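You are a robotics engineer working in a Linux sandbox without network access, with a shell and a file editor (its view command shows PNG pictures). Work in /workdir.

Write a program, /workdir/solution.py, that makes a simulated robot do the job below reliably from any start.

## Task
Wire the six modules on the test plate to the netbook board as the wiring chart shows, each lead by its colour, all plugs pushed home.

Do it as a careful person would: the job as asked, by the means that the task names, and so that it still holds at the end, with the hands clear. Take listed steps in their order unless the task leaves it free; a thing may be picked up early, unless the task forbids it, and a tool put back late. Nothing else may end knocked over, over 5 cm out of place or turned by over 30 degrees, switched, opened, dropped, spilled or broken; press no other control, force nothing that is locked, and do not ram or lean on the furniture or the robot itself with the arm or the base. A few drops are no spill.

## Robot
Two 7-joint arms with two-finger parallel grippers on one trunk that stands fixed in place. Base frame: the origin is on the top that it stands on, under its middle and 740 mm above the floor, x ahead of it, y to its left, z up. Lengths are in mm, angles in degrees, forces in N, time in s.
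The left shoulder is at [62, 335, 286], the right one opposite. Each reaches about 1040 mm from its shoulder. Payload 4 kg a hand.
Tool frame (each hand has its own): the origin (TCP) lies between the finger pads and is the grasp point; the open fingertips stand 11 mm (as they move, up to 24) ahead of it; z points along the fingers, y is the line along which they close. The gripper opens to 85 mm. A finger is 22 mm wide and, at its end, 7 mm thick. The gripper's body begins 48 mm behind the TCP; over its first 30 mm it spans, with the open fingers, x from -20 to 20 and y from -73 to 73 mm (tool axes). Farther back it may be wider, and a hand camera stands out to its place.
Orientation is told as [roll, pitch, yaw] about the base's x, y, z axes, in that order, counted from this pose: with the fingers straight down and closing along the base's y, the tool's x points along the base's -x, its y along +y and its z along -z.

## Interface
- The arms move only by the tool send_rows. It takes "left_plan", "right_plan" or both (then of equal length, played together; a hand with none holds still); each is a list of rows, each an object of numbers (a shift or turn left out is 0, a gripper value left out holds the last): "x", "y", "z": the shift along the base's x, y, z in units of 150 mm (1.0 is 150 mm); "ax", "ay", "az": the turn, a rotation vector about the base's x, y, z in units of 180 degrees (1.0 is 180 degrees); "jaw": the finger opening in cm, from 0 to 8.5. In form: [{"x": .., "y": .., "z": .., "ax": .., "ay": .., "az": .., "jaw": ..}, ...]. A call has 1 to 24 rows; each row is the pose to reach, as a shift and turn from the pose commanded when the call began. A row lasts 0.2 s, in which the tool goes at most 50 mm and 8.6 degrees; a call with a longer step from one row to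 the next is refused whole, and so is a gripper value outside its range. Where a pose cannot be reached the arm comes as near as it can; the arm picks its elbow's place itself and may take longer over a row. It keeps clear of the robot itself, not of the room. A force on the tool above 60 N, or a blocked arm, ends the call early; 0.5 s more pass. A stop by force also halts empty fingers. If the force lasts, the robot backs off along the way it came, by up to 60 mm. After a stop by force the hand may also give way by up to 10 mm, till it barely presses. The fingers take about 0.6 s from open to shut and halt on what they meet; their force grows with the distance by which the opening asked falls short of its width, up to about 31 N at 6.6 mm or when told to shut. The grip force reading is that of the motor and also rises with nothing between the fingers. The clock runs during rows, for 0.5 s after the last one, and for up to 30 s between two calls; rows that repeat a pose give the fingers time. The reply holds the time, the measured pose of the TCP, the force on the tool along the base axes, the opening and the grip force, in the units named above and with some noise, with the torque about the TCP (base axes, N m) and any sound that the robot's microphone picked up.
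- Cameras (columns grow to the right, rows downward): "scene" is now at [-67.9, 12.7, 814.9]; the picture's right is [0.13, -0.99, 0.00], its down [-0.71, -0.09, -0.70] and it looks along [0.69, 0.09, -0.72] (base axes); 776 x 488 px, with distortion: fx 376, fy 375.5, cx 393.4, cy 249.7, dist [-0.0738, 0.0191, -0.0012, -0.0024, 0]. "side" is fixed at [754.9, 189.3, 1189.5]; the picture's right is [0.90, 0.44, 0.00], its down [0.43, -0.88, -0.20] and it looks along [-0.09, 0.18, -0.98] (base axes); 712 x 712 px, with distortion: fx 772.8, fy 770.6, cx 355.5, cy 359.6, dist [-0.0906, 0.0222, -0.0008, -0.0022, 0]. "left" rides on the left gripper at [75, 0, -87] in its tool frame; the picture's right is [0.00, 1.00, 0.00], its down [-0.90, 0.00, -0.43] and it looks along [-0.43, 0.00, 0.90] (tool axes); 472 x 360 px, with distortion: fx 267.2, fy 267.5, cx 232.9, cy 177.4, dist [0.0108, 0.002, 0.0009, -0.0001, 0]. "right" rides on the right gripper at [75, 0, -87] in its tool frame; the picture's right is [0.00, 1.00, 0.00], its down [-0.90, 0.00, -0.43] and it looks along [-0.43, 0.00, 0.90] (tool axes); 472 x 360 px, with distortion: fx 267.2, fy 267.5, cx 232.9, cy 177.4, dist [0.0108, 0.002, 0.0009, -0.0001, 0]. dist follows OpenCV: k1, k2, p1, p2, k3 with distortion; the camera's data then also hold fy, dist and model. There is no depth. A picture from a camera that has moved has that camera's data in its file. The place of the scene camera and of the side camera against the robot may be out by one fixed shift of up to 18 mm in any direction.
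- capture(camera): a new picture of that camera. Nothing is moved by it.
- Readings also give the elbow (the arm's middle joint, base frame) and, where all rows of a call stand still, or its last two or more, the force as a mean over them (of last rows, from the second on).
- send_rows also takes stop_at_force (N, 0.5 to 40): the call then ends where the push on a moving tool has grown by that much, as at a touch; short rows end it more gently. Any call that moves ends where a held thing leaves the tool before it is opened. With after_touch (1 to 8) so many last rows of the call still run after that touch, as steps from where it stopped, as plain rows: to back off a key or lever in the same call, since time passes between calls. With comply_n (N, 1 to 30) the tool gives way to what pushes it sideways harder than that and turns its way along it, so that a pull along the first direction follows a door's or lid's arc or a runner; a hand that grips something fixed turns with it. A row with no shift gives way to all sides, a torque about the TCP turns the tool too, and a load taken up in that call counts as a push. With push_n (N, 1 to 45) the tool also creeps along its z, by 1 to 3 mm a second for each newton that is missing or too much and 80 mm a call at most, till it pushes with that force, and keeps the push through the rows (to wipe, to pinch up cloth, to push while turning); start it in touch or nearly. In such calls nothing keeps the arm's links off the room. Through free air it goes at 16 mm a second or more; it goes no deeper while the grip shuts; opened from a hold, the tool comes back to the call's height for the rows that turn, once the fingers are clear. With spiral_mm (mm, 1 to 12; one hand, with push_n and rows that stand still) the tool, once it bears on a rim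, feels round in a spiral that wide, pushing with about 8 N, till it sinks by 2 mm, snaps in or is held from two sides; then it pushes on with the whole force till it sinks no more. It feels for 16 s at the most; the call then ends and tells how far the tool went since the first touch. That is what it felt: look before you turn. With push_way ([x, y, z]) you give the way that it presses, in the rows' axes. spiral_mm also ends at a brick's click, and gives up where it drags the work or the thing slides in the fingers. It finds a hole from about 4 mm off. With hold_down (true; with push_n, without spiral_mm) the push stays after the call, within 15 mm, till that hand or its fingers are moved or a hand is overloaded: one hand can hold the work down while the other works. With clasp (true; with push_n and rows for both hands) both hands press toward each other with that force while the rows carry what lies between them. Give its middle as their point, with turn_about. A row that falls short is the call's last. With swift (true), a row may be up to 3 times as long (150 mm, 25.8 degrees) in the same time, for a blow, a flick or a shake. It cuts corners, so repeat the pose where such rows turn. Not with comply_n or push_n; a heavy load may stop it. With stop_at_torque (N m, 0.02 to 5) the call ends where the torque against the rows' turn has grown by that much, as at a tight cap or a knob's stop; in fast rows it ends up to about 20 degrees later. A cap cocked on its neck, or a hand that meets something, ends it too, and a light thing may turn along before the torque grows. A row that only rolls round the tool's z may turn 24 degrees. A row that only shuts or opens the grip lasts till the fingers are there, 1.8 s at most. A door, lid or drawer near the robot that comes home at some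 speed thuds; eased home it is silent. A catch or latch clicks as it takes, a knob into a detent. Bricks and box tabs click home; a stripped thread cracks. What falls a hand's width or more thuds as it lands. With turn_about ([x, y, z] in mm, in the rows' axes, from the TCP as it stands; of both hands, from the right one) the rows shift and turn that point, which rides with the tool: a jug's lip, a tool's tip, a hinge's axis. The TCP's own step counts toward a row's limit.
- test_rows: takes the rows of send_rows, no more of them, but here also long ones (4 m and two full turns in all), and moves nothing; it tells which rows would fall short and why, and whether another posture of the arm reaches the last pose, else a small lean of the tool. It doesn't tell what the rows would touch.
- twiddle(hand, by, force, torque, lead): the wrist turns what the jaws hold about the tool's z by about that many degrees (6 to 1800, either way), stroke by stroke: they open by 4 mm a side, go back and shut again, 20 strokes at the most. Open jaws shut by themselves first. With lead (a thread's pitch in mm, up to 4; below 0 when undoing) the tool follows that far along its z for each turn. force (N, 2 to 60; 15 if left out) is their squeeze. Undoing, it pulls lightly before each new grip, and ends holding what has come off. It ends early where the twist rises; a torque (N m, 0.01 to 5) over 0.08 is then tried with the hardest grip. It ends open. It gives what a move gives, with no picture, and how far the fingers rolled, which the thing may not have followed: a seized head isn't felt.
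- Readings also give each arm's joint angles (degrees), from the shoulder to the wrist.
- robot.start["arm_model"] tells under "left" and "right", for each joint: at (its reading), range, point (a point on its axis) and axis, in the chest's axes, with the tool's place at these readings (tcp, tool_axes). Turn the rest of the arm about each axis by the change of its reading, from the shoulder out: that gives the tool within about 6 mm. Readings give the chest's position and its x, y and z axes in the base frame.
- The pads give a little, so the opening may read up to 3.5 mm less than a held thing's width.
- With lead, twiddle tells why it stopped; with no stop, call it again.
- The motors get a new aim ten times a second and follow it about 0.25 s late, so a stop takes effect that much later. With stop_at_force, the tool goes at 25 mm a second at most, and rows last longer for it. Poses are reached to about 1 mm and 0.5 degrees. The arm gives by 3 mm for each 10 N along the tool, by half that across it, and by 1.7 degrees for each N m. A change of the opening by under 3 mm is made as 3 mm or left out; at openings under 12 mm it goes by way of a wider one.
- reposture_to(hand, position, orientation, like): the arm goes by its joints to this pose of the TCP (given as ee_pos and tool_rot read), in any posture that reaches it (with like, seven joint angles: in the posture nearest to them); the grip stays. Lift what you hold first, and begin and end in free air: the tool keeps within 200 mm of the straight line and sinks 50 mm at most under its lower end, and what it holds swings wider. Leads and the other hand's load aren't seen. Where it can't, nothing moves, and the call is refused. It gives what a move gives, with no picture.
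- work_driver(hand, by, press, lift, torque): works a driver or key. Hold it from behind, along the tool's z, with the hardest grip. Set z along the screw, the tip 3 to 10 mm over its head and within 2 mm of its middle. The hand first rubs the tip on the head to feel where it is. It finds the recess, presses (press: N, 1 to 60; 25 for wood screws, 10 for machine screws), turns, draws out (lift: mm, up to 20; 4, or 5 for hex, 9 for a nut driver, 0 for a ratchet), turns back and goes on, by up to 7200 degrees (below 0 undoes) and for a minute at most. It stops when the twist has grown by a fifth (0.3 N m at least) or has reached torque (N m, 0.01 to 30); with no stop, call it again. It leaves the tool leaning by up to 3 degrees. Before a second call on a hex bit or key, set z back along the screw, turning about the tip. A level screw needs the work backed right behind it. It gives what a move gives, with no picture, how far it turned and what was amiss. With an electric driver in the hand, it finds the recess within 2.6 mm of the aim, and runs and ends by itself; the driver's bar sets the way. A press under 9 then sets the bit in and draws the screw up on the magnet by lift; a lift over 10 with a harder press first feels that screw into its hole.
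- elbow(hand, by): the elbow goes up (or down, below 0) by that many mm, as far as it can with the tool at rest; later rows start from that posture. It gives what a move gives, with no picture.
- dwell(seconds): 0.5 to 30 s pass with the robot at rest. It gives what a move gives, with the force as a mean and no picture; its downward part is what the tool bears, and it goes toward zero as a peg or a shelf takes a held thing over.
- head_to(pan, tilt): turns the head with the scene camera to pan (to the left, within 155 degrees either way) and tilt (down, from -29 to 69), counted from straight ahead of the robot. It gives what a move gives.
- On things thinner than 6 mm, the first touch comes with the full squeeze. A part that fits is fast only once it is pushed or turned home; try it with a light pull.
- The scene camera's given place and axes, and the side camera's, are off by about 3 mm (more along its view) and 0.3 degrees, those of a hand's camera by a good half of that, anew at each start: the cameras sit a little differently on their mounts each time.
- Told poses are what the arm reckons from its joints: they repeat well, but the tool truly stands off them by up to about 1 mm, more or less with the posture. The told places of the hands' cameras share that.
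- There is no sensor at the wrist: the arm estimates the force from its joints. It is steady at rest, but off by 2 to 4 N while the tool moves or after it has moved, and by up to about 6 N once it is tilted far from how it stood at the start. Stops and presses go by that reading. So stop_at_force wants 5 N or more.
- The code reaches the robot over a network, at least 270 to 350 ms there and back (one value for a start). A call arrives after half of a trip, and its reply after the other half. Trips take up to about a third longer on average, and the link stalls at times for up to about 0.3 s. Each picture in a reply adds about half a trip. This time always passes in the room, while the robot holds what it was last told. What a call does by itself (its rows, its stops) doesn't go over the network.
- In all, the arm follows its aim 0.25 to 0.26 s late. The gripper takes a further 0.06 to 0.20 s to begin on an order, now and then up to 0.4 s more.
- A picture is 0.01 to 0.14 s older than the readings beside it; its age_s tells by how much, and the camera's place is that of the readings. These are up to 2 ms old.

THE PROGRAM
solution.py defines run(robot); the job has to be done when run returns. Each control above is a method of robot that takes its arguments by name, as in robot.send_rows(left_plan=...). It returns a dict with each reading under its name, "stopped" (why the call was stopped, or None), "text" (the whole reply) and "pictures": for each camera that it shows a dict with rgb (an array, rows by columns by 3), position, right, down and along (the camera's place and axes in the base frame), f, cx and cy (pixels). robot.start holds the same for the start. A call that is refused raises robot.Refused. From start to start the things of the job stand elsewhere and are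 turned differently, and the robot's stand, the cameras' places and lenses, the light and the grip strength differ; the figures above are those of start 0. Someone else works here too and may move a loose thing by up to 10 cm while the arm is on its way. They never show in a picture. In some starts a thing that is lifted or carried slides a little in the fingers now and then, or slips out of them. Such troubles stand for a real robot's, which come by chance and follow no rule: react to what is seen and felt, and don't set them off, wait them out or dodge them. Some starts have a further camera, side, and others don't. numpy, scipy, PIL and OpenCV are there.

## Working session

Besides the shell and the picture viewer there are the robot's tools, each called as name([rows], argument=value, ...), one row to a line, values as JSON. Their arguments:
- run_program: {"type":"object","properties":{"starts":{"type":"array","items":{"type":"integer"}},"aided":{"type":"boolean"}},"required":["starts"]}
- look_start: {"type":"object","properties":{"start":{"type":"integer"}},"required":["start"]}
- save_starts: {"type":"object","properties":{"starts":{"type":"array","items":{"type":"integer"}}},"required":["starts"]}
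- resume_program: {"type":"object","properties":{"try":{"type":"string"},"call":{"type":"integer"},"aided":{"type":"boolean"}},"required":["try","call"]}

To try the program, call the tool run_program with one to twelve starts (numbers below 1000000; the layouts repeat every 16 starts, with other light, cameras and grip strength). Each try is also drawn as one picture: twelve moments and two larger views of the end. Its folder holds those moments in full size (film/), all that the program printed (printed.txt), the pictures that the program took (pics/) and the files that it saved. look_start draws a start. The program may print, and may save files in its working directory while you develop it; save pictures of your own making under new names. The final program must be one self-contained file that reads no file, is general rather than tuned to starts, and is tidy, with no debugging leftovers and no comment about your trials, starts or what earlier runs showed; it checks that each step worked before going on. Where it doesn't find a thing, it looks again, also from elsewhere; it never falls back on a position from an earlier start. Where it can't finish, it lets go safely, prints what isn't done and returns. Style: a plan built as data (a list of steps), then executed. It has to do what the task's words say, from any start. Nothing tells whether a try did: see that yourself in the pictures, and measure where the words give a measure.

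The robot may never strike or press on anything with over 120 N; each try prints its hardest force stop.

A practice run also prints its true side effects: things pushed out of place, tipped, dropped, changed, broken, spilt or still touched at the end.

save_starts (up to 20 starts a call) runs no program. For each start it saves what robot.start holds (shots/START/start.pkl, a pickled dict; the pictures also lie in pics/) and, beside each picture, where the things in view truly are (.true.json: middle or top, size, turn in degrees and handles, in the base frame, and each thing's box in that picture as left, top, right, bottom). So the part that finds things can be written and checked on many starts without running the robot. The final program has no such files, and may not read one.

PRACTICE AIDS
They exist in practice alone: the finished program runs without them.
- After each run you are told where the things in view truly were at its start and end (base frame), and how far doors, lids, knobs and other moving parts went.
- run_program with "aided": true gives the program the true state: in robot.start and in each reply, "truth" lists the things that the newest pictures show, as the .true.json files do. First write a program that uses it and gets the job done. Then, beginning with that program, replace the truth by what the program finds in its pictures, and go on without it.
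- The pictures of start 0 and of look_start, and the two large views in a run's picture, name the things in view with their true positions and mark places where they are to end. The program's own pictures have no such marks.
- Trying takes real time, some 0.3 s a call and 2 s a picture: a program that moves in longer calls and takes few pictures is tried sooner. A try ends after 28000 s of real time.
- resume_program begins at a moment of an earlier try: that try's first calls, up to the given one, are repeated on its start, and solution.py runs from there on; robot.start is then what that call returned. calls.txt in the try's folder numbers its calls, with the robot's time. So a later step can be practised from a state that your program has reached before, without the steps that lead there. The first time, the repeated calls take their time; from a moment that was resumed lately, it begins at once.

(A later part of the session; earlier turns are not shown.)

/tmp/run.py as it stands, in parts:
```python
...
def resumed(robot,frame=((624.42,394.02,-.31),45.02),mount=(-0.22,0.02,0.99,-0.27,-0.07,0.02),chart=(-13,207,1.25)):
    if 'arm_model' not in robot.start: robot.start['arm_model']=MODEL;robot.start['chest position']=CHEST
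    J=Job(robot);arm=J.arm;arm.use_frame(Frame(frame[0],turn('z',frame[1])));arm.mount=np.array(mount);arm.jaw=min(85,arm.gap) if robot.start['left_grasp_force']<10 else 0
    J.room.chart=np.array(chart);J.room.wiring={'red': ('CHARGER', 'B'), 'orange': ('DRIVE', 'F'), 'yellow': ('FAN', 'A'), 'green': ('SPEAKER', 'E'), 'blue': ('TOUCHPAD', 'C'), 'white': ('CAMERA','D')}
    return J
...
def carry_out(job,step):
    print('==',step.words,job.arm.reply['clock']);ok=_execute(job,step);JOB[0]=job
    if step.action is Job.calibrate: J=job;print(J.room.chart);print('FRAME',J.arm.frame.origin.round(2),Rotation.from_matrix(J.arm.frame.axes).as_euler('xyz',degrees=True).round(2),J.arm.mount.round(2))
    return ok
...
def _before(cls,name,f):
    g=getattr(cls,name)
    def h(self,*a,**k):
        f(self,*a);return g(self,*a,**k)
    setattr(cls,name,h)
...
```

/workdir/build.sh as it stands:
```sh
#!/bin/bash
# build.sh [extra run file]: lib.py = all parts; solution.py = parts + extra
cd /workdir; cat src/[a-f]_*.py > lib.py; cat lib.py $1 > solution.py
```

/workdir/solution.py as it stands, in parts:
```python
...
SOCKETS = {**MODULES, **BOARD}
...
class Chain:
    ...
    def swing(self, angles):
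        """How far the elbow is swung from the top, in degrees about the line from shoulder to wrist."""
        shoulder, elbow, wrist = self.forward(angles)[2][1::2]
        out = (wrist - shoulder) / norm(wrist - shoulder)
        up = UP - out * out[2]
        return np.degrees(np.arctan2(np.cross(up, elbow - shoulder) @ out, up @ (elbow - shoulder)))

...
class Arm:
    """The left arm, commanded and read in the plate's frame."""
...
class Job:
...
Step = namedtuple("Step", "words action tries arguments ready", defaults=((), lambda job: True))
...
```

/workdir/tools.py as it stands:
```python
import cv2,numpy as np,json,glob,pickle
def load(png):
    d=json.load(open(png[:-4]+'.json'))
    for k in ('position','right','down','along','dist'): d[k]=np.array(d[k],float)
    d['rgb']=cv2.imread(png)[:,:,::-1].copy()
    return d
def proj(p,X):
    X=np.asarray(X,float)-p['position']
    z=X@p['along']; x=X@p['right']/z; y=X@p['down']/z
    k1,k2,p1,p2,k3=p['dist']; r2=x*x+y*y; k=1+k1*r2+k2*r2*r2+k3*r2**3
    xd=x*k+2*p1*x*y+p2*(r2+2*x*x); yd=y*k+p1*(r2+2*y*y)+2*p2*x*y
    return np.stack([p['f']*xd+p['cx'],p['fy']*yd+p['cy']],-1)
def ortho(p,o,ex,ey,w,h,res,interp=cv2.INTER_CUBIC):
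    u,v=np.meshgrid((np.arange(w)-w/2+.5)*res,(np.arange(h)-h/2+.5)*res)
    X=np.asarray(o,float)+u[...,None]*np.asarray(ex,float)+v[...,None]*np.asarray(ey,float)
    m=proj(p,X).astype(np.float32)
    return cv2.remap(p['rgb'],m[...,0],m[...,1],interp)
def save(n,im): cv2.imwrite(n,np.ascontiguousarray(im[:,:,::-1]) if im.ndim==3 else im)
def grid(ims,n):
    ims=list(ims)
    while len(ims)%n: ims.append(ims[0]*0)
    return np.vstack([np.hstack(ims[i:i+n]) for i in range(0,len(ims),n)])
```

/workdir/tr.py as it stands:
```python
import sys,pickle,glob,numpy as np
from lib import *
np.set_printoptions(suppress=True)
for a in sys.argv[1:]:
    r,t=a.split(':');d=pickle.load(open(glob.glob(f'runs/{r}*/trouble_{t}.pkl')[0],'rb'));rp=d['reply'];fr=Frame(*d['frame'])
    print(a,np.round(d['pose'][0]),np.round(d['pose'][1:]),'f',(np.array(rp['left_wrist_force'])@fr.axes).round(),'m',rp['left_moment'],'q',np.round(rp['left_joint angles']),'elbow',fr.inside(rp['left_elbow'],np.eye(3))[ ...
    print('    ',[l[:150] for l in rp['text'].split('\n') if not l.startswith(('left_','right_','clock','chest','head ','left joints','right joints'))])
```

run_program(starts=[512,513,514,515,516,517,518,519,520,521,522,523], aided=false)

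```text
start 512: the program ran to its end; ended at 1161 s after 503 calls; force stops 0; side effects: none; picture: runs/039_start512/film.png
truly, at the start (base frame, mm): white lead middle [824.0, 570.0, 2.0]; white plug middle [904.0, 465.0, 5.0], turned 37.0 degrees; white plug middle [744.0, 674.0, 5.0], turned 37.0 degrees; green lead middle [368.0, 275.0, 2.0]; green plug middle [442.0, 163.0, 6.0], turned 33.0 degrees; green plug middle [295.0, 387.0, 6.0], turned 32.0 degrees; blue lead middle [754.0, 578.0, 2.0]; blue plug middle [854.0, 494.0, 5.0], turned 50.0 degrees; blue plug middle [653.0, 662.0, 5.0], turned 50.0 degrees; yellow lead middle [464.0, 286.0, 2.0]; yellow plug middle [539.0, 178.0, 6.0], turned 35.0 degrees; yellow plug middle [389.0, 394.0, 6.0], turned 35.0 degrees; orange lead middle [423.0, 181.0, 3.0]; orange plug middle [480.0, 63.0, 5.0], turned 28.0 degrees; orange plug middle [380.0, 305.0, 5.0], turned 14.0 degrees; red lead middle [790.0, 663.0, 2.0]
truly, at the end (base frame, mm): white lead middle [584.0, 394.0, 73.0]; white plug middle [503.0, 374.0, 38.0], turned 44.0 degrees; white plug middle [647.0, 417.0, 38.0], turned 45.0 degrees; green lead middle [602.0, 317.0, 54.0]; green plug middle [554.0, 323.0, 36.0], turned -45.0 degrees; green plug middle [643.0, 330.0, 35.0], turned -15.0 degrees; blue lead middle [592.0, 305.0, 56.0]; blue plug middle [602.0, 371.0, 38.0], turned 46.0 degrees; blue plug middle [605.0, 273.0, 38.0], turned 45.0 degrees; yellow lead middle [601.0, 449.0, 80.0]; yellow plug middle [644.0, 515.0, 37.0], turned -91.0 degrees; yellow plug middle [561.0, 413.0, 38.0], turned -75.0 degrees; orange lead middle [700.0, 403.0, 56.0]; orange plug middle [688.0, 376.0, 38.0], turned -135.0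 degrees; orange plug middle [695.0, 465.0, 38.0], turned 45.0 degrees; red lead middle [678.0, 444.0, 78.0]

start 513: the program ran to its end; ended at 1236 s after 556 calls; force stops 0; side effects: none; picture: runs/039_start513/film.png
truly, at the start (base frame, mm): white lead middle [830.0, 602.0, 2.0]; white plug middle [899.0, 490.0, 5.0], turned 32.0 degrees; white plug middle [760.0, 714.0, 5.0], turned 32.0 degrees; green lead middle [368.0, 246.0, 2.0]; green plug middle [470.0, 159.0, 6.0], turned 50.0 degrees; green plug middle [265.0, 332.0, 6.0], turned 50.0 degrees; blue lead middle [774.0, 559.0, 2.0]; blue plug middle [868.0, 467.0, 5.0], turned 46.0 degrees; blue plug middle [680.0, 650.0, 5.0], turned 46.0 degrees; yellow lead middle [489.0, 249.0, 2.0]; yellow plug middle [578.0, 152.0, 6.0], turned 43.0 degrees; yellow plug middle [399.0, 346.0, 6.0], turned 43.0 degrees; orange lead middle [406.0, 256.0, 2.0]; orange plug middle [505.0, 169.0, 5.0], turned 49.0 degrees; orange plug middle [306.0, 342.0, 5.0], turned 49.0 degrees; red lead middle [730.0, 660.0, 2.0]
truly, at the end (base frame, mm): white lead middle [583.0, 373.0, 74.0]; white plug middle [647.0, 416.0, 38.0], turned -135.0 degrees; white plug middle [503.0, 374.0, 38.0], turned 45.0 degrees; green lead middle [617.0, 326.0, 58.0]; green plug middle [643.0, 330.0, 37.0], turned 14.0 degrees; green plug middle [554.0, 323.0, 35.0], turned 1.0 degrees; blue lead middle [608.0, 305.0, 57.0]; blue plug middle [602.0, 371.0, 39.0], turned -136.0 degrees; blue plug middle [604.0, 272.0, 38.0], turned 45.0 degrees; yellow lead middle [604.0, 447.0, 79.0]; yellow plug middle [644.0, 515.0, 38.0], turned -106.0 degrees; yellow plug middle [561.0, 413.0, 38.0], turned -75.0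 degrees; orange lead middle [696.0, 400.0, 58.0]; orange plug middle [688.0, 376.0, 38.0], turned -135.0 degrees; orange plug middle [695.0, 465.0, 38.0], turned 44.0 degrees; red lead middle [675.0, 441.0, 76.0]

start 514: the program ran to its end; ended at 1157 s after 524 calls; force stops 0; side effects: none; picture: runs/039_start514/film.png
truly, at the start (base frame, mm): white lead middle [817.0, 571.0, 2.0]; white plug middle [917.0, 486.0, 5.0], turned 50.0 degrees; white plug middle [716.0, 656.0, 5.0], turned 50.0 degrees; green lead middle [330.0, 245.0, 2.0]; green plug middle [423.0, 148.0, 6.0], turned 44.0 degrees; green plug middle [237.0, 341.0, 6.0], turned 43.0 degrees; blue lead middle [732.0, 568.0, 2.0]; blue plug middle [843.0, 497.0, 5.0], turned 58.0 degrees; blue plug middle [621.0, 638.0, 5.0], turned 58.0 degrees; yellow lead middle [395.0, 295.0, 2.0]; yellow plug middle [505.0, 222.0, 6.0], turned 57.0 degrees; yellow plug middle [284.0, 367.0, 6.0], turned 57.0 degrees; orange lead middle [406.0, 225.0, 2.0]; orange plug middle [514.0, 151.0, 5.0], turned 57.0 degrees; orange plug middle [303.0, 307.0, 5.0], turned 48.0 degrees; red lead middle [840.0, 633.0, 2.0]
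truly, at the end (base frame, mm): white lead middle [582.0, 394.0, 72.0]; white plug middle [503.0, 374.0, 38.0], turned 45.0 degrees; white plug middle [647.0, 417.0, 38.0], turned 45.0 degrees; green lead middle [616.0, 325.0, 59.0]; green plug middle [643.0, 330.0, 37.0], turned 15.0 degrees; green plug middle [554.0, 323.0, 35.0], turned 0.0 degrees; blue lead middle [594.0, 305.0, 59.0]; blue plug middle [602.0, 371.0, 38.0], turned 45.0 degrees; blue plug middle [605.0, 272.0, 38.0], turned 45.0 degrees; yellow lead middle [631.0, 450.0, 73.0]; yellow plug middle [561.0, 412.0, 38.0], turned 105.0 degrees; yellow plug middle [644.0, 515.0, 37.0], turned 75.0 degrees; orange lead middle [686.0, 408.0, 61.0]; orange plug middle [688.0, 376.0, 38.0], turned -135.0 degrees; orange plug middle [694.0, 465.0, 38.0], turned 45.0 degrees; red lead middle [677.0, 440.0, 70.0]

start 515: the program ran to its end; ended at 1138 s after 519 calls; force stops 0; side effects: none; picture: runs/039_start515/film.png
truly, at the start (base frame, mm): white lead middle [801.0, 580.0, 2.0]; white plug middle [895.0, 488.0, 5.0], turned 46.0 degrees; white plug middle [707.0, 672.0, 5.0], turned 46.0 degrees; green lead middle [383.0, 184.0, 2.0]; green plug middle [474.0, 86.0, 6.0], turned 43.0 degrees; green plug middle [292.0, 282.0, 6.0], turned 43.0 degrees; blue lead middle [710.0, 602.0, 2.0]; blue plug middle [796.0, 502.0, 5.0], turned 41.0 degrees; blue plug middle [624.0, 701.0, 5.0], turned 41.0 degrees; yellow lead middle [433.0, 273.0, 3.0]; yellow plug middle [527.0, 180.0, 6.0], turned 45.0 degrees; yellow plug middle [339.0, 365.0, 6.0], turned 45.0 degrees; orange lead middle [470.0, 225.0, 2.0]; orange plug middle [581.0, 154.0, 5.0], turned 58.0 degrees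; orange plug middle [359.0, 295.0, 5.0], turned 58.0 degrees; red lead middle [849.0, 651.0, 2.0]
truly, at the end (base frame, mm): white lead middle [575.0, 386.0, 79.0]; white plug middle [647.0, 417.0, 38.0], turned -136.0 degrees; white plug middle [503.0, 374.0, 38.0], turned 45.0 degrees; green lead middle [592.0, 306.0, 70.0]; green plug middle [643.0, 330.0, 36.0], turned 15.0 degrees; green plug middle [554.0, 323.0, 35.0], turned 0.0 degrees; blue lead middle [597.0, 305.0, 57.0]; blue plug middle [604.0, 272.0, 38.0], turned -135.0 degrees; blue plug middle [602.0, 371.0, 38.0], turned -134.0 degrees; yellow lead middle [595.0, 446.0, 64.0]; yellow plug middle [561.0, 412.0, 39.0], turned 105.0 degrees; yellow plug middle [644.0, 515.0, 37.0], turned 75.0 degrees; orange lead middle [696.0, 399.0, 58.0]; orange plug middle [688.0, 376.0, 38.0], turned -136.0 degrees; orange plug middle [695.0, 464.0, 38.0], turned 44.0 degrees; red lead middle [677.0, 442.0, 78.0]

start 516: the program ran to its end; ended at 1215 s after 556 calls; force stops 0; side effects: none; picture: runs/039_start516/film.png
truly, at the start (base frame, mm): white lead middle [829.0, 557.0, 2.0]; white plug middle [925.0, 467.0, 5.0], turned 47.0 degrees; white plug middle [733.0, 646.0, 5.0], turned 47.0 degrees; green lead middle [366.0, 258.0, 2.0]; green plug middle [455.0, 158.0, 6.0], turned 41.0 degrees; green plug middle [276.0, 358.0, 6.0], turned 42.0 degrees; blue lead middle [735.0, 569.0, 2.0]; blue plug middle [848.0, 503.0, 5.0], turned 60.0 degrees; blue plug middle [621.0, 635.0, 5.0], turned 60.0 degrees; yellow lead middle [467.0, 276.0, 2.0]; yellow plug middle [544.0, 169.0, 6.0], turned 36.0 degrees; yellow plug middle [390.0, 382.0, 6.0], turned 36.0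 degrees; orange lead middle [407.0, 183.0, 3.0]; orange plug middle [485.0, 77.0, 5.0], turned 42.0 degrees; orange plug middle [339.0, 295.0, 6.0], turned 32.0 degrees; red lead middle [845.0, 639.0, 2.0]
truly, at the end (base frame, mm): white lead middle [583.0, 393.0, 73.0]; white plug middle [503.0, 374.0, 38.0], turned 44.0 degrees; white plug middle [647.0, 417.0, 38.0], turned 45.0 degrees; green lead middle [602.0, 316.0, 54.0]; green plug middle [554.0, 323.0, 35.0], turned -45.0 degrees; green plug middle [643.0, 330.0, 36.0], turned -15.0 degrees; blue lead middle [593.0, 304.0, 56.0]; blue plug middle [602.0, 371.0, 38.0], turned 46.0 degrees; blue plug middle [605.0, 273.0, 38.0], turned 45.0 degrees; yellow lead middle [603.0, 449.0, 80.0]; yellow plug middle [645.0, 515.0, 38.0], turned -91.0 degrees; yellow plug middle [561.0, 412.0, 37.0], turned -75.0 degrees; orange lead middle [696.0, 400.0, 58.0]; orange plug middle [688.0, 376.0, 38.0], turned -135.0 degrees; orange plug middle [695.0, 464.0, 38.0], turned 45.0 degrees; red lead middle [679.0, 444.0, 77.0]
Trying to wire the white lead: stopped in row 4 (left hand): the held thing left the tool; the commanded pose is now the measured one

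start 517: the program ran to its end; ended at 1195 s after 531 calls; force stops 0; side effects: none; picture: runs/039_start517/film.png
truly, at the start (base frame, mm): white lead middle [836.0, 573.0, 2.0]; white plug middle [929.0, 479.0, 5.0], turned 45.0 degrees; white plug middle [743.0, 666.0, 5.0], turned 45.0 degrees; green lead middle [340.0, 259.0, 2.0]; green plug middle [447.0, 178.0, 6.0], turned 53.0 degrees; green plug middle [233.0, 339.0, 6.0], turned 53.0 degrees; blue lead middle [748.0, 598.0, 2.0]; blue plug middle [826.0, 492.0, 5.0], turned 37.0 degrees; blue plug middle [669.0, 703.0, 5.0], turned 37.0 degrees; yellow lead middle [468.0, 255.0, 2.0]; yellow plug middle [562.0, 162.0, 6.0], turned 45.0 degrees; yellow plug middle [374.0, 347.0, 6.0], turned 45.0 degrees; orange lead middle [431.0, 217.0, 2.0]; orange plug middle [529.0, 129.0, 5.0], turned 48.0 degrees; orange plug middle [333.0, 305.0, 5.0], turned 48.0 degrees; red lead middle [785.0, 656.0, 2.0]
truly, at the end (base frame, mm): white lead middle [581.0, 374.0, 83.0]; white plug middle [647.0, 416.0, 38.0], turned -135.0 degrees; white plug middle [503.0, 374.0, 38.0], turned 46.0 degrees; green lead middle [600.0, 317.0, 54.0]; green plug middle [554.0, 323.0, 35.0], turned -44.0 degrees; green plug middle [643.0, 330.0, 36.0], turned -15.0 degrees; blue lead middle [611.0, 311.0, 52.0]; blue plug middle [602.0, 371.0, 38.0], turned -135.0 degrees; blue plug middle [605.0, 273.0, 38.0], turned 45.0 degrees; yellow lead middle [595.0, 450.0, 68.0]; yellow plug middle [561.0, 412.0, 38.0], turned 105.0 degrees; yellow plug middle [644.0, 516.0, 38.0], turned 75.0 degrees; orange lead middle [697.0, 399.0, 58.0]; orange plug middle [688.0, 376.0, 38.0], turned -135.0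 degrees; orange plug middle [695.0, 464.0, 39.0], turned 45.0 degrees; red lead middle [678.0, 444.0, 78.0]

start 518: the program ran to its end; ended at 1133 s after 521 calls; force stops 0; side effects: none; picture: runs/039_start518/film.png
truly, at the start (base frame, mm): white lead middle [797.0, 629.0, 2.0]; white plug middle [879.0, 526.0, 5.0], turned 39.0 degrees; white plug middle [714.0, 731.0, 5.0], turned 39.0 degrees; green lead middle [396.0, 159.0, 2.0]; green plug middle [485.0, 58.0, 6.0], turned 42.0 degrees; green plug middle [307.0, 259.0, 6.0], turned 42.0 degrees; blue lead middle [706.0, 618.0, 2.0]; blue plug middle [815.0, 544.0, 5.0], turned 56.0 degrees; blue plug middle [597.0, 691.0, 5.0], turned 56.0 degrees; yellow lead middle [495.0, 232.0, 2.0]; yellow plug middle [596.0, 148.0, 6.0], turned 50.0 degrees; yellow plug middle [394.0, 316.0, 6.0], turned 50.0 degrees; orange lead middle [458.0, 197.0, 2.0]; orange plug middle [550.0, 103.0, 5.0], turned 45.0 degrees; orange plug middle [366.0, 290.0, 5.0], turned 44.0 degrees; red lead middle [841.0, 649.0, 2.0]
truly, at the end (base frame, mm): white lead middle [583.0, 373.0, 75.0]; white plug middle [647.0, 417.0, 38.0], turned -135.0 degrees; white plug middle [503.0, 374.0, 38.0], turned 46.0 degrees; green lead middle [608.0, 334.0, 59.0]; green plug middle [643.0, 330.0, 35.0], turned 15.0 degrees; green plug middle [554.0, 323.0, 36.0], turned 0.0 degrees; blue lead middle [595.0, 303.0, 57.0]; blue plug middle [602.0, 371.0, 38.0], turned 46.0 degrees; blue plug middle [605.0, 272.0, 38.0], turned 45.0 degrees; yellow lead middle [602.0, 447.0, 79.0]; yellow plug middle [561.0, 412.0, 39.0], turned 105.0 degrees; yellow plug middle [644.0, 515.0, 37.0], turned 75.0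 degrees; orange lead middle [695.0, 400.0, 58.0]; orange plug middle [688.0, 375.0, 38.0], turned -135.0 degrees; orange plug middle [695.0, 465.0, 38.0], turned 45.0 degrees; red lead middle [675.0, 439.0, 75.0]

start 519: the program ran to its end; ended at 3475 s after 1599 calls; force stops 0; side effects: none; picture: runs/039_start519/film.png
truly, at the start (base frame, mm): white lead middle [853.0, 573.0, 2.0]; white plug middle [968.0, 509.0, 5.0], turned 61.0 degrees; white plug middle [738.0, 637.0, 5.0], turned 61.0 degrees; green lead middle [348.0, 227.0, 2.0]; green plug middle [427.0, 118.0, 6.0], turned 36.0 degrees; green plug middle [269.0, 335.0, 6.0], turned 36.0 degrees; blue lead middle [758.0, 577.0, 2.0]; blue plug middle [839.0, 473.0, 5.0], turned 38.0 degrees; blue plug middle [677.0, 680.0, 5.0], turned 38.0 degrees; yellow lead middle [497.0, 234.0, 2.0]; yellow plug middle [586.0, 137.0, 6.0], turned 43.0 degrees; yellow plug middle [408.0, 331.0, 6.0], turned 43.0 degrees; orange lead middle [423.0, 257.0, 2.0]; orange plug middle [509.0, 157.0, 5.0], turned 41.0 degrees; orange plug middle [337.0, 356.0, 5.0], turned 41.0 degrees; red lead middle [813.0, 672.0, 2.0]
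truly, at the end (base frame, mm): white lead middle [582.0, 374.0, 76.0]; white plug middle [647.0, 417.0, 38.0], turned -136.0 degrees; white plug middle [503.0, 374.0, 38.0], turned 45.0 degrees; green lead middle [585.0, 306.0, 81.0]; green plug middle [643.0, 330.0, 36.0], turned 15.0 degrees; green plug middle [554.0, 323.0, 35.0], turned -30.0 degrees; blue lead middle [608.0, 305.0, 57.0]; blue plug middle [602.0, 371.0, 38.0], turned -136.0 degrees; blue plug middle [604.0, 272.0, 38.0], turned 44.0 degrees; yellow lead middle [481.0, 340.0, 55.0]; yellow plug middle [546.0, 376.0, 26.0], turned 112.0 degrees; yellow plug middle [500.0, 329.0, 14.0], turned 99.0 degrees; orange lead middle [695.0, 400.0, 58.0]; orange plug middle [688.0, 376.0, 38.0], turned -136.0 degrees; orange plug middle [695.0, 465.0, 38.0], turned 45.0 degrees; red lead middle [676.0, 441.0, 78.0]
t
Trying to wire the yellow lead: no plug of the lead is seen where it can be gripped
Trying to wire the yellow lead: no plug of the lead is seen where it can be gripped
Trying to wire the yellow lead: no plug of the lead is seen where it can be gripped
Trying to wire the yellow lead: the plug is not where it was seen
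Trying to wire the yellow lead: no plug of the lead is seen where it can be gripped
Trying to wire the yellow lead: no plug of the lead is seen where it can be gripped
Trying to wire the yellow lead: no plug of the lead is seen where it can be gripped
Trying to wire the yellow lead: no plug of the lead is seen where it can be gripped
Trying to wire the yellow lead: no plug of the lead is seen where it can be gripped
Trying to wire the yellow lead: no plug of the lead is seen where it can be gripped
Trying to wire the yellow lead: no plug of the lead is seen where it can be gripped
Trying to wire the yellow lead: no plug of the lead is seen where it can be gripped
Trying to wire the yellow lead: no plug of the lead is seen where it can be gripped
Trying to wire the yellow lead: no plug of the lead is seen where it can be gripped
Trying to wire the yellow lead: no plug of the lead is seen where it can be gripped
Trying to wire the yellow lead: no plug of the lead is seen where it can be gripped
Trying to wire the yellow lead: no plug of the lead is seen where it can be gripped
Trying to wire the yellow lead: no plug of the lead is seen where it can be gripped
Trying to wire the yellow lead: no plug of the lead is seen where it can be gripped
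Trying to wire the yellow lead: no plug of the lead is seen where it can be gripped
Trying to wire the yellow lead: no plug of the lead is seen where it can be gripped
Trying to wire the yellow lead: no plug of the lead is seen where it can be gripped
Trying to wire the yellow lead: no plug of the lead is seen where it can be gripped
Trying to wire the yellow lead: no plug of the lead is seen where it can be gripped
Trying to wire the yellow lead: no plug of the lead is seen where it can be gripped
Trying to wire the yellow lead: no plug of the lead is seen where it can be gripped
Trying to wire the yellow lead: no plug of the lead is seen where it can be gripped
Trying to wire the yellow lead: no plug of the lead is seen where it can be gripped
Trying to wire the yellow lead: no plug of the lead is seen where it can be gripped
Not done: the yellow lead is not in FAN.
Not done: the yellow lead is not in A.

start 520: the program ran to its end; ended at 1258 s after 535 calls; force stops 0; side effects: none; picture: runs/039_start520/film.png
truly, at the start (base frame, mm): white lead middle [741.0, 607.0, 2.0]; white plug middle [853.0, 537.0, 5.0], turned 63.0 degrees; white plug middle [639.0, 689.0, 5.0], turned 50.0 degrees; green lead middle [393.0, 158.0, 2.0]; green plug middle [464.0, 44.0, 6.0], turned 32.0 degrees; green plug middle [321.0, 271.0, 6.0], turned 32.0 degrees; blue lead middle [773.0, 559.0, 3.0]; blue plug middle [882.0, 485.0, 5.0], turned 61.0 degrees; blue plug middle [674.0, 645.0, 6.0], turned 45.0 degrees; yellow lead middle [483.0, 254.0, 2.0]; yellow plug middle [569.0, 155.0, 6.0], turned 41.0 degrees; yellow plug middle [395.0, 353.0, 6.0], turned 41.0 degrees; orange lead middle [433.0, 186.0, 2.0]; orange plug middle [504.0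, 76.0, 5.0], turned 33.0 degrees; orange plug middle [360.0, 296.0, 5.0], turned 33.0 degrees; red lead middle [765.0, 663.0, 2.0]
truly, at the end (base frame, mm): white lead middle [581.0, 374.0, 79.0]; white plug middle [647.0, 417.0, 38.0], turned -136.0 degrees; white plug middle [503.0, 374.0, 38.0], turned 46.0 degrees; green lead middle [586.0, 306.0, 81.0]; green plug middle [643.0, 330.0, 36.0], turned 15.0 degrees; green plug middle [554.0, 323.0, 36.0], turned -30.0 degrees; blue lead middle [596.0, 301.0, 58.0]; blue plug middle [602.0, 371.0, 38.0], turned 46.0 degrees; blue plug middle [605.0, 272.0, 38.0], turned 45.0 degrees; yellow lead middle [611.0, 445.0, 75.0]; yellow plug middle [644.0, 516.0, 37.0], turned -91.0 degrees; yellow plug middle [561.0, 413.0, 38.0], turned -75.0 degrees; orange lead middle [696.0, 399.0, 58.0]; orange plug middle [688.0, 375.0, 38.0], turned -135.0 degrees; orange plug middle [695.0, 465.0, 38.0], turned 45.0 degrees; red lead middle [680.0, 447.0, 76.0]

start 521: the program ran to its end; ended at 3471 s after 1568 calls; force stops 0; side effects: none; picture: runs/039_start521/film.png
truly, at the start (base frame, mm): white lead middle [817.0, 570.0, 2.0]; white plug middle [907.0, 475.0, 5.0], turned 44.0 degrees; white plug middle [719.0, 659.0, 5.0], turned 50.0 degrees; green lead middle [393.0, 270.0, 2.0]; green plug middle [500.0, 190.0, 6.0], turned 52.0 degrees; green plug middle [289.0, 354.0, 6.0], turned 47.0 degrees; blue lead middle [749.0, 596.0, 2.0]; blue plug middle [848.0, 511.0, 5.0], turned 54.0 degrees; blue plug middle [678.0, 703.0, 5.0], turned 20.0 degrees; yellow lead middle [499.0, 224.0, 2.0]; yellow plug middle [588.0, 127.0, 6.0], turned 42.0 degrees; yellow plug middle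 [410.0, 321.0, 6.0], turned 42.0 degrees; orange lead middle [445.0, 193.0, 3.0]; orange plug middle [522.0, 87.0, 5.0], turned 36.0 degrees; orange plug middle [372.0, 303.0, 5.0], turned 31.0 degrees; red lead middle [866.0, 622.0, 2.0]
truly, at the end (base frame, mm): white lead middle [582.0, 373.0, 76.0]; white plug middle [647.0, 416.0, 38.0], turned -136.0 degrees; white plug middle [503.0, 374.0, 38.0], turned 45.0 degrees; green lead middle [587.0, 305.0, 77.0]; green plug middle [643.0, 330.0, 35.0], turned 14.0 degrees; green plug middle [554.0, 323.0, 35.0], turned -30.0 degrees; blue lead middle [595.0, 305.0, 60.0]; blue plug middle [604.0, 272.0, 38.0], turned -135.0 degrees; blue plug middle [602.0, 371.0, 38.0], turned -134.0 degrees; yellow lead middle [500.0, 332.0, 63.0]; yellow plug middle [554.0, 375.0, 26.0], turned 131.0 degrees; yellow plug middle [514.0, 332.0, 14.0], turned 127.0 degrees; orange lead middle [696.0, 400.0, 58.0]; orange plug middle [695.0, 465.0, 38.0], turned -136.0 degrees; orange plug middle [688.0, 376.0, 38.0], turned 44.0 degrees; red lead middle [677.0, 442.0, 77.0]
n where it can be gripped
Trying to wire the yellow lead: no plug of the lead is seen where it can be gripped
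Trying to wire the yellow lead: no plug of the lead is seen where it can be gripped
Trying to wire the yellow lead: no plug of the lead is seen where it can be gripped
Trying to wire the yellow lead: no plug of the lead is seen where it can be gripped
Trying to wire the yellow lead: no plug of the lead is seen where it can be gripped
Trying to wire the yellow lead: the plug is not where it was seen
Trying to wire the yellow lead: no plug of the lead is seen where it can be gripped
Trying to wire the yellow lead: the plug is not where it was seen
Trying to wire the yellow lead: no plug of the lead is seen where it can be gripped
Trying to wire the yellow lead: no plug of the lead is seen where it can be gripped
Trying to wire the yellow lead: no plug of the lead is seen where it can be gripped
Trying to wire the yellow lead: no plug of the lead is seen where it can be gripped
Trying to wire the yellow lead: no plug of the lead is seen where it can be gripped
Trying to wire the yellow lead: the plug is not where it was seen
Trying to wire the yellow lead: no plug of the lead is seen where it can be gripped
Trying to wire the yellow lead: no plug of the lead is seen where it can be gripped
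Trying to wire the yellow lead: no plug of the lead is seen where it can be gripped
Trying to wire the yellow lead: no plug of the lead is seen where it can be gripped
Trying to wire the yellow lead: no plug of the lead is seen where it can be gripped
Trying to wire the yellow lead: the plug is not where it was seen
Trying to wire the yellow lead: no plug of the lead is seen where it can be gripped
Trying to wire the yellow lead: the plug is not where it was seen
Trying to wire the yellow lead: no plug of the lead is seen where it can be gripped
Trying to wire the yellow lead: the plug is not where it was seen
Trying to wire the yellow lead: no plug of the lead is seen where it can be gripped
Trying to wire the yellow lead: no plug of the lead is seen where it can be gripped
Trying to wire the yellow lead: the plug is not where it was seen
Trying to wire the yellow lead: no plug of the lead is seen where it can be gripped
Trying to wire the yellow lead: no plug of the lead is seen where it can be gripped
Trying to wire the yellow lead: no plug of the lead is seen where it can be gripped
Not done: the yellow lead is not in FAN.
Not done: the yellow lead is not in A.

start 522: the program ran to its end; ended at 1278 s after 595 calls; force stops 0; side effects: none; picture: runs/039_start522/film.png
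truly, at the start (base frame, mm): white lead middle [827.0, 568.0, 2.0]; white plug middle [918.0, 473.0, 5.0], turned 44.0 degrees; white plug middle [735.0, 662.0, 5.0], turned 44.0 degrees; green lead middle [333.0, 262.0, 2.0]; green plug middle [429.0, 168.0, 6.0], turned 46.0 degrees; green plug middle [237.0, 355.0, 6.0], turned 46.0 degrees; blue lead middle [772.0, 565.0, 2.0]; blue plug middle [865.0, 472.0, 5.0], turned 45.0 degrees; blue plug middle [679.0, 657.0, 5.0], turned 45.0 degrees; yellow lead middle [467.0, 261.0, 2.0]; yellow plug middle [569.0, 177.0, 6.0], turned 51.0 degrees; yellow plug middle [365.0, 345.0, 6.0], turned 51.0 degrees; orange lead middle [443.0, 232.0, 2.0]; orange plug middle [540.0, 144.0, 5.0], turned 48.0 degrees; orange plug middle [345.0, 319.0, 5.0], turned 48.0 degrees; red lead middle [753.0, 674.0, 2.0]
truly, at the end (base frame, mm): white lead middle [577.0, 375.0, 80.0]; white plug middle [647.0, 417.0, 39.0], turned -135.0 degrees; white plug middle [502.0, 373.0, 39.0], turned 46.0 degrees; green lead middle [586.0, 306.0, 83.0]; green plug middle [554.0, 323.0, 35.0], turned 149.0 degrees; green plug middle [643.0, 330.0, 35.0], turned -165.0 degrees; blue lead middle [608.0, 304.0, 57.0]; blue plug middle [602.0, 371.0, 38.0], turned -136.0 degrees; blue plug middle [604.0, 272.0, 38.0], turned 44.0 degrees; yellow lead middle [597.0, 445.0, 63.0]; yellow plug middle [561.0, 413.0, 37.0], turned 105.0 degrees; yellow plug middle [644.0, 515.0, 38.0], turned 75.0 degrees; orange lead middle [695.0, 399.0, 58.0]; orange plug middle [688.0, 375.0, 38.0], turned -135.0 degrees; orange plug middle [695.0, 464.0, 38.0], turned 45.0 degrees; red lead middle [676.0, 440.0, 78.0]
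Trying to wire the green lead: the hand has no room

start 523: the program ran to its end; ended at 1183 s after 515 calls; force stops 0; side effects: none; picture: runs/039_start523/film.png
truly, at the start (base frame, mm): white lead middle [821.0, 557.0, 2.0]; white plug middle [913.0, 463.0, 5.0], turned 45.0 degrees; white plug middle [729.0, 651.0, 5.0], turned 45.0 degrees; green lead middle [388.0, 273.0, 2.0]; green plug middle [463.0, 162.0, 6.0], turned 34.0 degrees; green plug middle [312.0, 384.0, 6.0], turned 34.0 degrees; blue lead middle [766.0, 550.0, 2.0]; blue plug middle [859.0, 457.0, 5.0], turned 45.0 degrees; blue plug middle [673.0, 642.0, 5.0], turned 45.0 degrees; yellow lead middle [454.0, 289.0, 2.0]; yellow plug middle [546.0, 195.0, 6.0], turned 45.0 degrees; yellow plug middle [361.0, 382.0, 6.0], turned 44.0 degrees; orange lead middle [460.0, 209.0, 2.0]; orange plug middle [543.0, 106.0, 5.0], turned 39.0 degrees; orange plug middle [377.0, 310.0, 5.0], turned 39.0 degrees; red lead middle [827.0, 600.0, 2.0]
truly, at the end (base frame, mm): white lead middle [583.0, 372.0, 76.0]; white plug middle [647.0, 416.0, 38.0], turned -135.0 degrees; white plug middle [503.0, 374.0, 38.0], turned 46.0 degrees; green lead middle [616.0, 322.0, 58.0]; green plug middle [643.0, 330.0, 36.0], turned 15.0 degrees; green plug middle [554.0, 323.0, 36.0], turned 1.0 degrees; blue lead middle [607.0, 304.0, 58.0]; blue plug middle [601.0, 371.0, 38.0], turned -135.0 degrees; blue plug middle [605.0, 272.0, 39.0], turned 45.0 degrees; yellow lead middle [603.0, 447.0, 79.0]; yellow plug middle [561.0, 412.0, 37.0], turned 105.0 degrees; yellow plug middle [644.0, 516.0, 37.0], turned 75.0 degrees; orange lead middle [696.0, 400.0, 58.0]; orange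 plug middle [695.0, 465.0, 38.0], turned -136.0 degrees; orange plug middle [688.0, 376.0, 38.0], turned 45.0 degrees; red lead middle [677.0, 442.0, 77.0]
```

```bash
cd /workdir; for s in 519 521; do head -4 runs/039_start$s/printed.txt | cut -c1-200; ls runs/039_start$s; done; cat at.py; grep -c . runs/039_start519/calls.txt; awk '$2>1000 && $2<1130' runs/039_start519/calls.txt | awk '{printf "%s:%s:%s ",$1,$2,substr($4,1,3)}'
```

```text
Trying to wire the yellow lead: no clear way
Trying to wire the yellow lead: no plug of the lead is seen where it can be gripped
Trying to wire the yellow lead: the arm fell short
Trying to wire the yellow lead: no plug of the lead is seen where it can be gripped
calls.txt
film
film.png
pics
printed.txt
solution.py
Trying to wire the yellow lead: no clear way
Trying to wire the yellow lead: no plug of the lead is seen where it can be gripped
Trying to wire the yellow lead: no plug of the lead is seen where it can be gripped
Trying to wire the yellow lead: no plug of the lead is seen where it can be gripped
calls.txt
film
film.png
pics
printed.txt
solution.py
import sys
from tools import *
# at.py cols scale RUN:t0:t1 ... -> v/a.png (pictures taken between robot times)
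def pics(run,t0,t1):
    d=glob.glob(f'runs/{run}*')[0];ts=[float(l.split()[1]) for l in open(d+'/calls.txt') if 'capture' in l]
    fs=sorted(glob.glob(d+'/pics/*.png'),key=lambda f:int(f.split('/')[-1].split('_')[0]));fs=[f for f in fs if '/000_' not in f]
    return [(t,f) for t,f in zip(ts,fs) if t0<=t<=t1]
if __name__=='__main__':
    n,sc=int(sys.argv[1]),float(sys.argv[2]);ims=[]
    for a in sys.argv[3:]:
        run,t0,t1=a.split(':')
        for t,f in pics(run,float(t0),float(t1)):
            im=cv2.resize(cv2.imread(f),(int(472*sc),int(360*sc)),interpolation=cv2.INTER_AREA if sc<1 else cv2.INTER_CUBIC)
            cv2.putText(im,f"{run.split('start')[-1]} t{t:.0f} #{f.split('/')[-1][:-9]}",(4,14),0,.5,(255,0,255),2);ims.append(im)
    cv2.imwrite('v/a.png',grid(ims,n));print(len(ims))
1598
434:1000.6:sen 435:1002.1:sen 436:1003.4:sen 437:1004.7:sen 438:1005.9:sen 439:1007.2:sen 440:1008.7:sen 441:1010.0:sen 442:1011.3:sen 443:1012.6:sen 444:1013.8:sen 445:1015.1:sen 446:1016.4:sen 447:1017.7:sen 448:1019.2:sen 449:1021.0:sen 450:1023.1:sen 451:1033.1:sen 452:1035.4:sen 453:1037.7:rep 454:1039.2:sen 455:1041.3:rep 456:1042.6:sen 457:1043.0:cap 458:1057.7:sen 459:1058.1:cap 460:1059.8:sen 461:1060.2:cap 462:1069.4:sen 463:1070.9:sen 464:1072.4:sen 465:1073.8:sen 466:1075.3:sen 467:1076.8:sen 468:1079.1:sen 469:1080.7:sen 470:1090.0:sen 471:1095.9:rep 472:1098.9:rep 473:1101.0:rep 474:1102.9:rep 475:1104.8:rep 476:1110.0:sen 477:1111.4:rep 478:1112.5:rep 479:1113.6:rep 480:1114.8:sen 481:1116.0:rep 482:1117.0:rep 483:1118.1:rep 484:1119.4:sen 485:1120.5:rep 486:1121.6:rep 487:1122.7:rep 488:1123.8:rep 489:1125.3:sen 490:1126.4:rep 491:1127.8:sen 
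```

View /workdir/runs/039_start519/film.png

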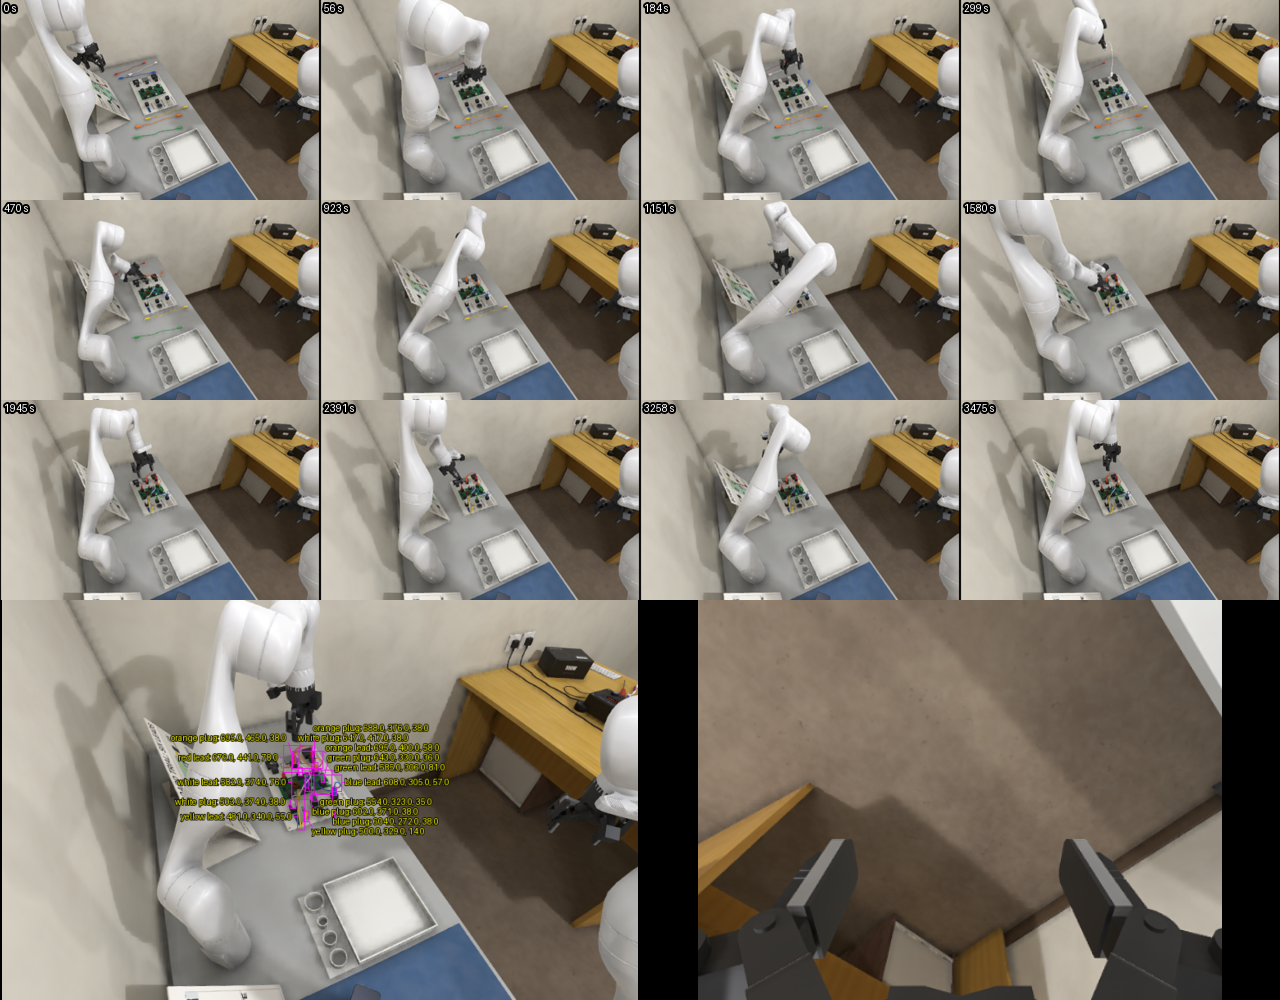

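```bash
cd /workdir; python3 tr.py 038_start503:1073; for s in 519 521; do awk '$2>1040' runs/039_start$s/calls.txt | head -110 | awk '{printf "%s:%d%s ",$1,$2,substr($4,1,1)}'; echo; echo; done; grep -A12 "wire the yellow" runs/038_start505/log.txt | cut -c1-150 | head -8; grep -A3 "wire the yellow" /tmp/sim7.txt /tmp/sim9.txt | head; grep -A8 "== yellow" /tmp/sim7.txt | cut -c1-120; grep -h "^\[\|FRAME" runs/038_start50[35]/log.txt
```

```text
038_start503:1073 [-206.  -99.  127.] [ 88. -40.] f [-1.  2. -0.] m [0.12, -0.32, 0.42] q [-33.  42. -50. 122. -54.  -3. 102.] elbow [-168.  305.  600.] chart [ 39. 247.   9.] seated {'TOUCHPAD', 'DRIVE', 'CHARGER', 'CAMERA', 'SPEAKER', 'E', 'C', 'D', 'F', 'B'}
     []
455:1041r 456:1042s 457:1043c 458:1057s 459:1058c 460:1059s 461:1060c 462:1069s 463:1070s 464:1072s 465:1073s 466:1075s 467:1076s 468:1079s 469:1080s 470:1090s 471:1095r 472:1098r 473:1101r 474:1102r 475:1104r 476:1110s 477:1111r 478:1112r 479:1113r 480:1114s 481:1116r 482:1117r 483:1118r 484:1119s 485:1120r 486:1121r 487:1122r 488:1123r 489:1125s 490:1126r 491:1127s 492:1133s 493:1138s 494:1140s 495:1142s 496:1146s 497:1151s 498:1168r 499:1171s 500:1172r 501:1174s 502:1176s 503:1178r 504:1180s 505:1182r 506:1183s 507:1185r 508:1186s 509:1186c 510:1191s 511:1191c 512:1194s 513:1195r 514:1197r 515:1201s 516:1201c 517:1205s 518:1209s 519:1211r 520:1213r 521:1215r 522:1218s 523:1218c 524:1221s 525:1221c 526:1226s 527:1228r 528:1230r 529:1232s 530:1233c 531:1235s 532:1236c 533:1239s 534:1240c 535:1241s 536:1245s 537:1246r 538:1248s 539:1250s 540:1252r 541:1254s 542:1256r 543:1258s 544:1258c 545:1262s 546:1263c 547:1265s 548:1267r 549:1269r 550:1272s 551:1272c 552:1278s 553:1278c 554:1280s 555:1280c 556:1285s 557:1286s 558:1288s 559:1289s 560:1291s 561:1292s 562:1295s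 563:1296s 564:1298s 

445:1042s 446:1053s 447:1056s 448:1058r 449:1059s 450:1061r 451:1063s 452:1063c 453:1075s 454:1076c 455:1078s 456:1078c 457:1087s 458:1089s 459:1090s 460:1092s 461:1093s 462:1095s 463:1097s 464:1099s 465:1107s 466:1114r 467:1116r 468:1118r 469:1120r 470:1122r 471:1128s 472:1129r 473:1130r 474:1131r 475:1133s 476:1134r 477:1135r 478:1136r 479:1137s 480:1138r 481:1140r 482:1141r 483:1142r 484:1143r 485:1144s 486:1150s 487:1154s 488:1156s 489:1158s 490:1163s 491:1168s 492:1182r 493:1185s 494:1187r 495:1188s 496:1190s 497:1193r 498:1194s 499:1196r 500:1198s 501:1199r 502:1201s 503:1201c 504:1206s 505:1206c 506:1208s 507:1210s 508:1212r 509:1213r 510:1217s 511:1217c 512:1221s 513:1225s 514:1227r 515:1229r 516:1231r 517:1234s 518:1235c 519:1238s 520:1238c 521:1243s 522:1245r 523:1247r 524:1250s 525:1250c 526:1253s 527:1253c 528:1257s 529:1257c 530:1259s 531:1263s 532:1264r 533:1266s 534:1268s 535:1270r 536:1272s 537:1274r 538:1275s 539:1276c 540:1280s 541:1281c 542:1283s 543:1285s 544:1286r 545:1288r 546:1292s 547:1292c 548:1296s 549:1299s 550:1302r 551:1304r 552:1306r 553:1309s 554:1310c 

== wire the yellow lead 1024.9
   fit 2 yellow [-214.1 -159.     7.3] [-92.4   1.4   0.5] 0.078
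   grip at [-214. -159.    6.] h 88 slant 44 jaw 25 t 1063.1
   carry to [240.  90. 220.] 300
   insert Entry(socket='FAN', heading=300) t 1115.3 gap 11.2
   push 10.4 [-0. -1. 17.] [100.1  70.9] True True
   fit 2 yellow [254.7  17.7   7.4] [23.4 -1.8  2.1] 0.051
   grip at [255.  18.   6.] h 203 slant 44 jaw 25 t 1152.0
== yellow
      dev 4.0 at z 255.0
      dev 4.0 at z 252.0
      dev 2.0 at z 123.0
      dev 2.0 at z 123.0
   carry to [240.  90. 220.] 300
      dev 2.0 at z 334.0
      dev 2.0 at z 334.0
   insert Entry(socket='FAN', heading=300) t 432.0 gap 85
[ 39. 247.   9.]
FRAME [624.55 393.27  -0.37] [-0.    0.03 45.08] [-0.44 -1.    0.56 -0.1   0.28 -0.24]
[ 70.5 235.5   2. ]
FRAME [624.4  394.81  -0.61] [ 0.07 -0.04 44.83] [ 1.01 -2.78 -0.83 -0.25 -0.16 -0.03]
```

```bash
cd /workdir; cat > e9.py <<'EOF'
_rp=Arm.reposture
def rp(self,angles):
    a=self.angles
    try: _rp(self,angles)
    finally: print('  REP',self.reply['clock'],'want',np.degrees(angles).round(),'got',np.degrees(self.angles).round(),'sw',round(self.chain.swing(a)),'>',round(self.chain.swing(angles)),'>',round(self.chain.swing(self.angles)))
Arm.reposture=rp
_before(Arm,'steer',lambda s,poses,*a:print(' STEER',np.degrees(s.angles).round(),*[(p.place.round().tolist(),round(p.heading),round(p.lean)) for p in poses]))
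def main(robot):
    J=resumed(robot,frame=((624.5,393.6,-.35),45.06),mount=(-0.3,-0.5,0.6,-0.1,0.1,-0.1),chart=(39,247,9));J.plate_known=True
    J.room.seated=set(SOCKETS)-{'FAN','A'}
    carry_out(J,Step('wire the yellow lead',Job.wire,1,('yellow',)))
EOF
cat dev.py e9.py > /tmp/run.py; ./build.sh /tmp/run.py; python3 -c "import ast;ast.parse(open('solution.py').read())"; sed -n 450,456p runs/039_start519/calls.txt
```

```text
450 1023.1 s send_rows
451 1033.1 s send_rows
452 1035.4 s send_rows
453 1037.7 s reposture_to
454 1039.2 s send_rows
455 1041.3 s reposture_to
456 1042.6 s send_rows
```

resume_program(try="039_start519", call=453, aided=false)

```text
start 519: the program ran to its end; ended at 1217 s after 88 calls; force stops 0; side effects: none; picture: runs/040_start519/film.png
truly, at the start (base frame, mm): white lead middle [853.0, 573.0, 2.0]; white plug middle [968.0, 509.0, 5.0], turned 61.0 degrees; white plug middle [738.0, 637.0, 5.0], turned 61.0 degrees; green lead middle [348.0, 227.0, 2.0]; green plug middle [427.0, 118.0, 6.0], turned 36.0 degrees; green plug middle [269.0, 335.0, 6.0], turned 36.0 degrees; blue lead middle [758.0, 577.0, 2.0]; blue plug middle [839.0, 473.0, 5.0], turned 38.0 degrees; blue plug middle [677.0, 680.0, 5.0], turned 38.0 degrees; yellow lead middle [497.0, 234.0, 2.0]; yellow plug middle [586.0, 137.0, 6.0], turned 43.0 degrees; yellow plug middle [408.0, 331.0, 6.0], turned 43.0 degrees; orange lead middle [423.0, 257.0, 2.0]; orange plug middle [509.0, 157.0, 5.0], turned 41.0 degrees; orange plug middle [337.0, 356.0, 5.0], turned 41.0 degrees; red lead middle [813.0, 672.0, 2.0]
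truly, at the end (base frame, mm): white lead middle [582.0, 374.0, 78.0]; white plug middle [647.0, 417.0, 38.0], turned -136.0 degrees; white plug middle [503.0, 374.0, 38.0], turned 45.0 degrees; green lead middle [585.0, 306.0, 81.0]; green plug middle [643.0, 330.0, 36.0], turned 15.0 degrees; green plug middle [554.0, 323.0, 35.0], turned -30.0 degrees; blue lead middle [608.0, 305.0, 57.0]; blue plug middle [602.0, 371.0, 38.0], turned -136.0 degrees; blue plug middle [604.0, 272.0, 38.0], turned 44.0 degrees; yellow lead middle [609.0, 444.0, 77.0]; yellow plug middle [644.0, 516.0, 37.0], turned -106.0 degrees; yellow plug middle [561.0, 412.0, 38.0], turned -60.0 degrees; orange lead middle [695.0, 400.0, 58.0]; orange plug middle [688.0, 376.0, 38.0], turned -136.0 degrees; orange plug middle [695.0, 464.0, 38.0], turned 45.0 degrees; red lead middle [676.0, 441.0, 76.0]
END 12
```

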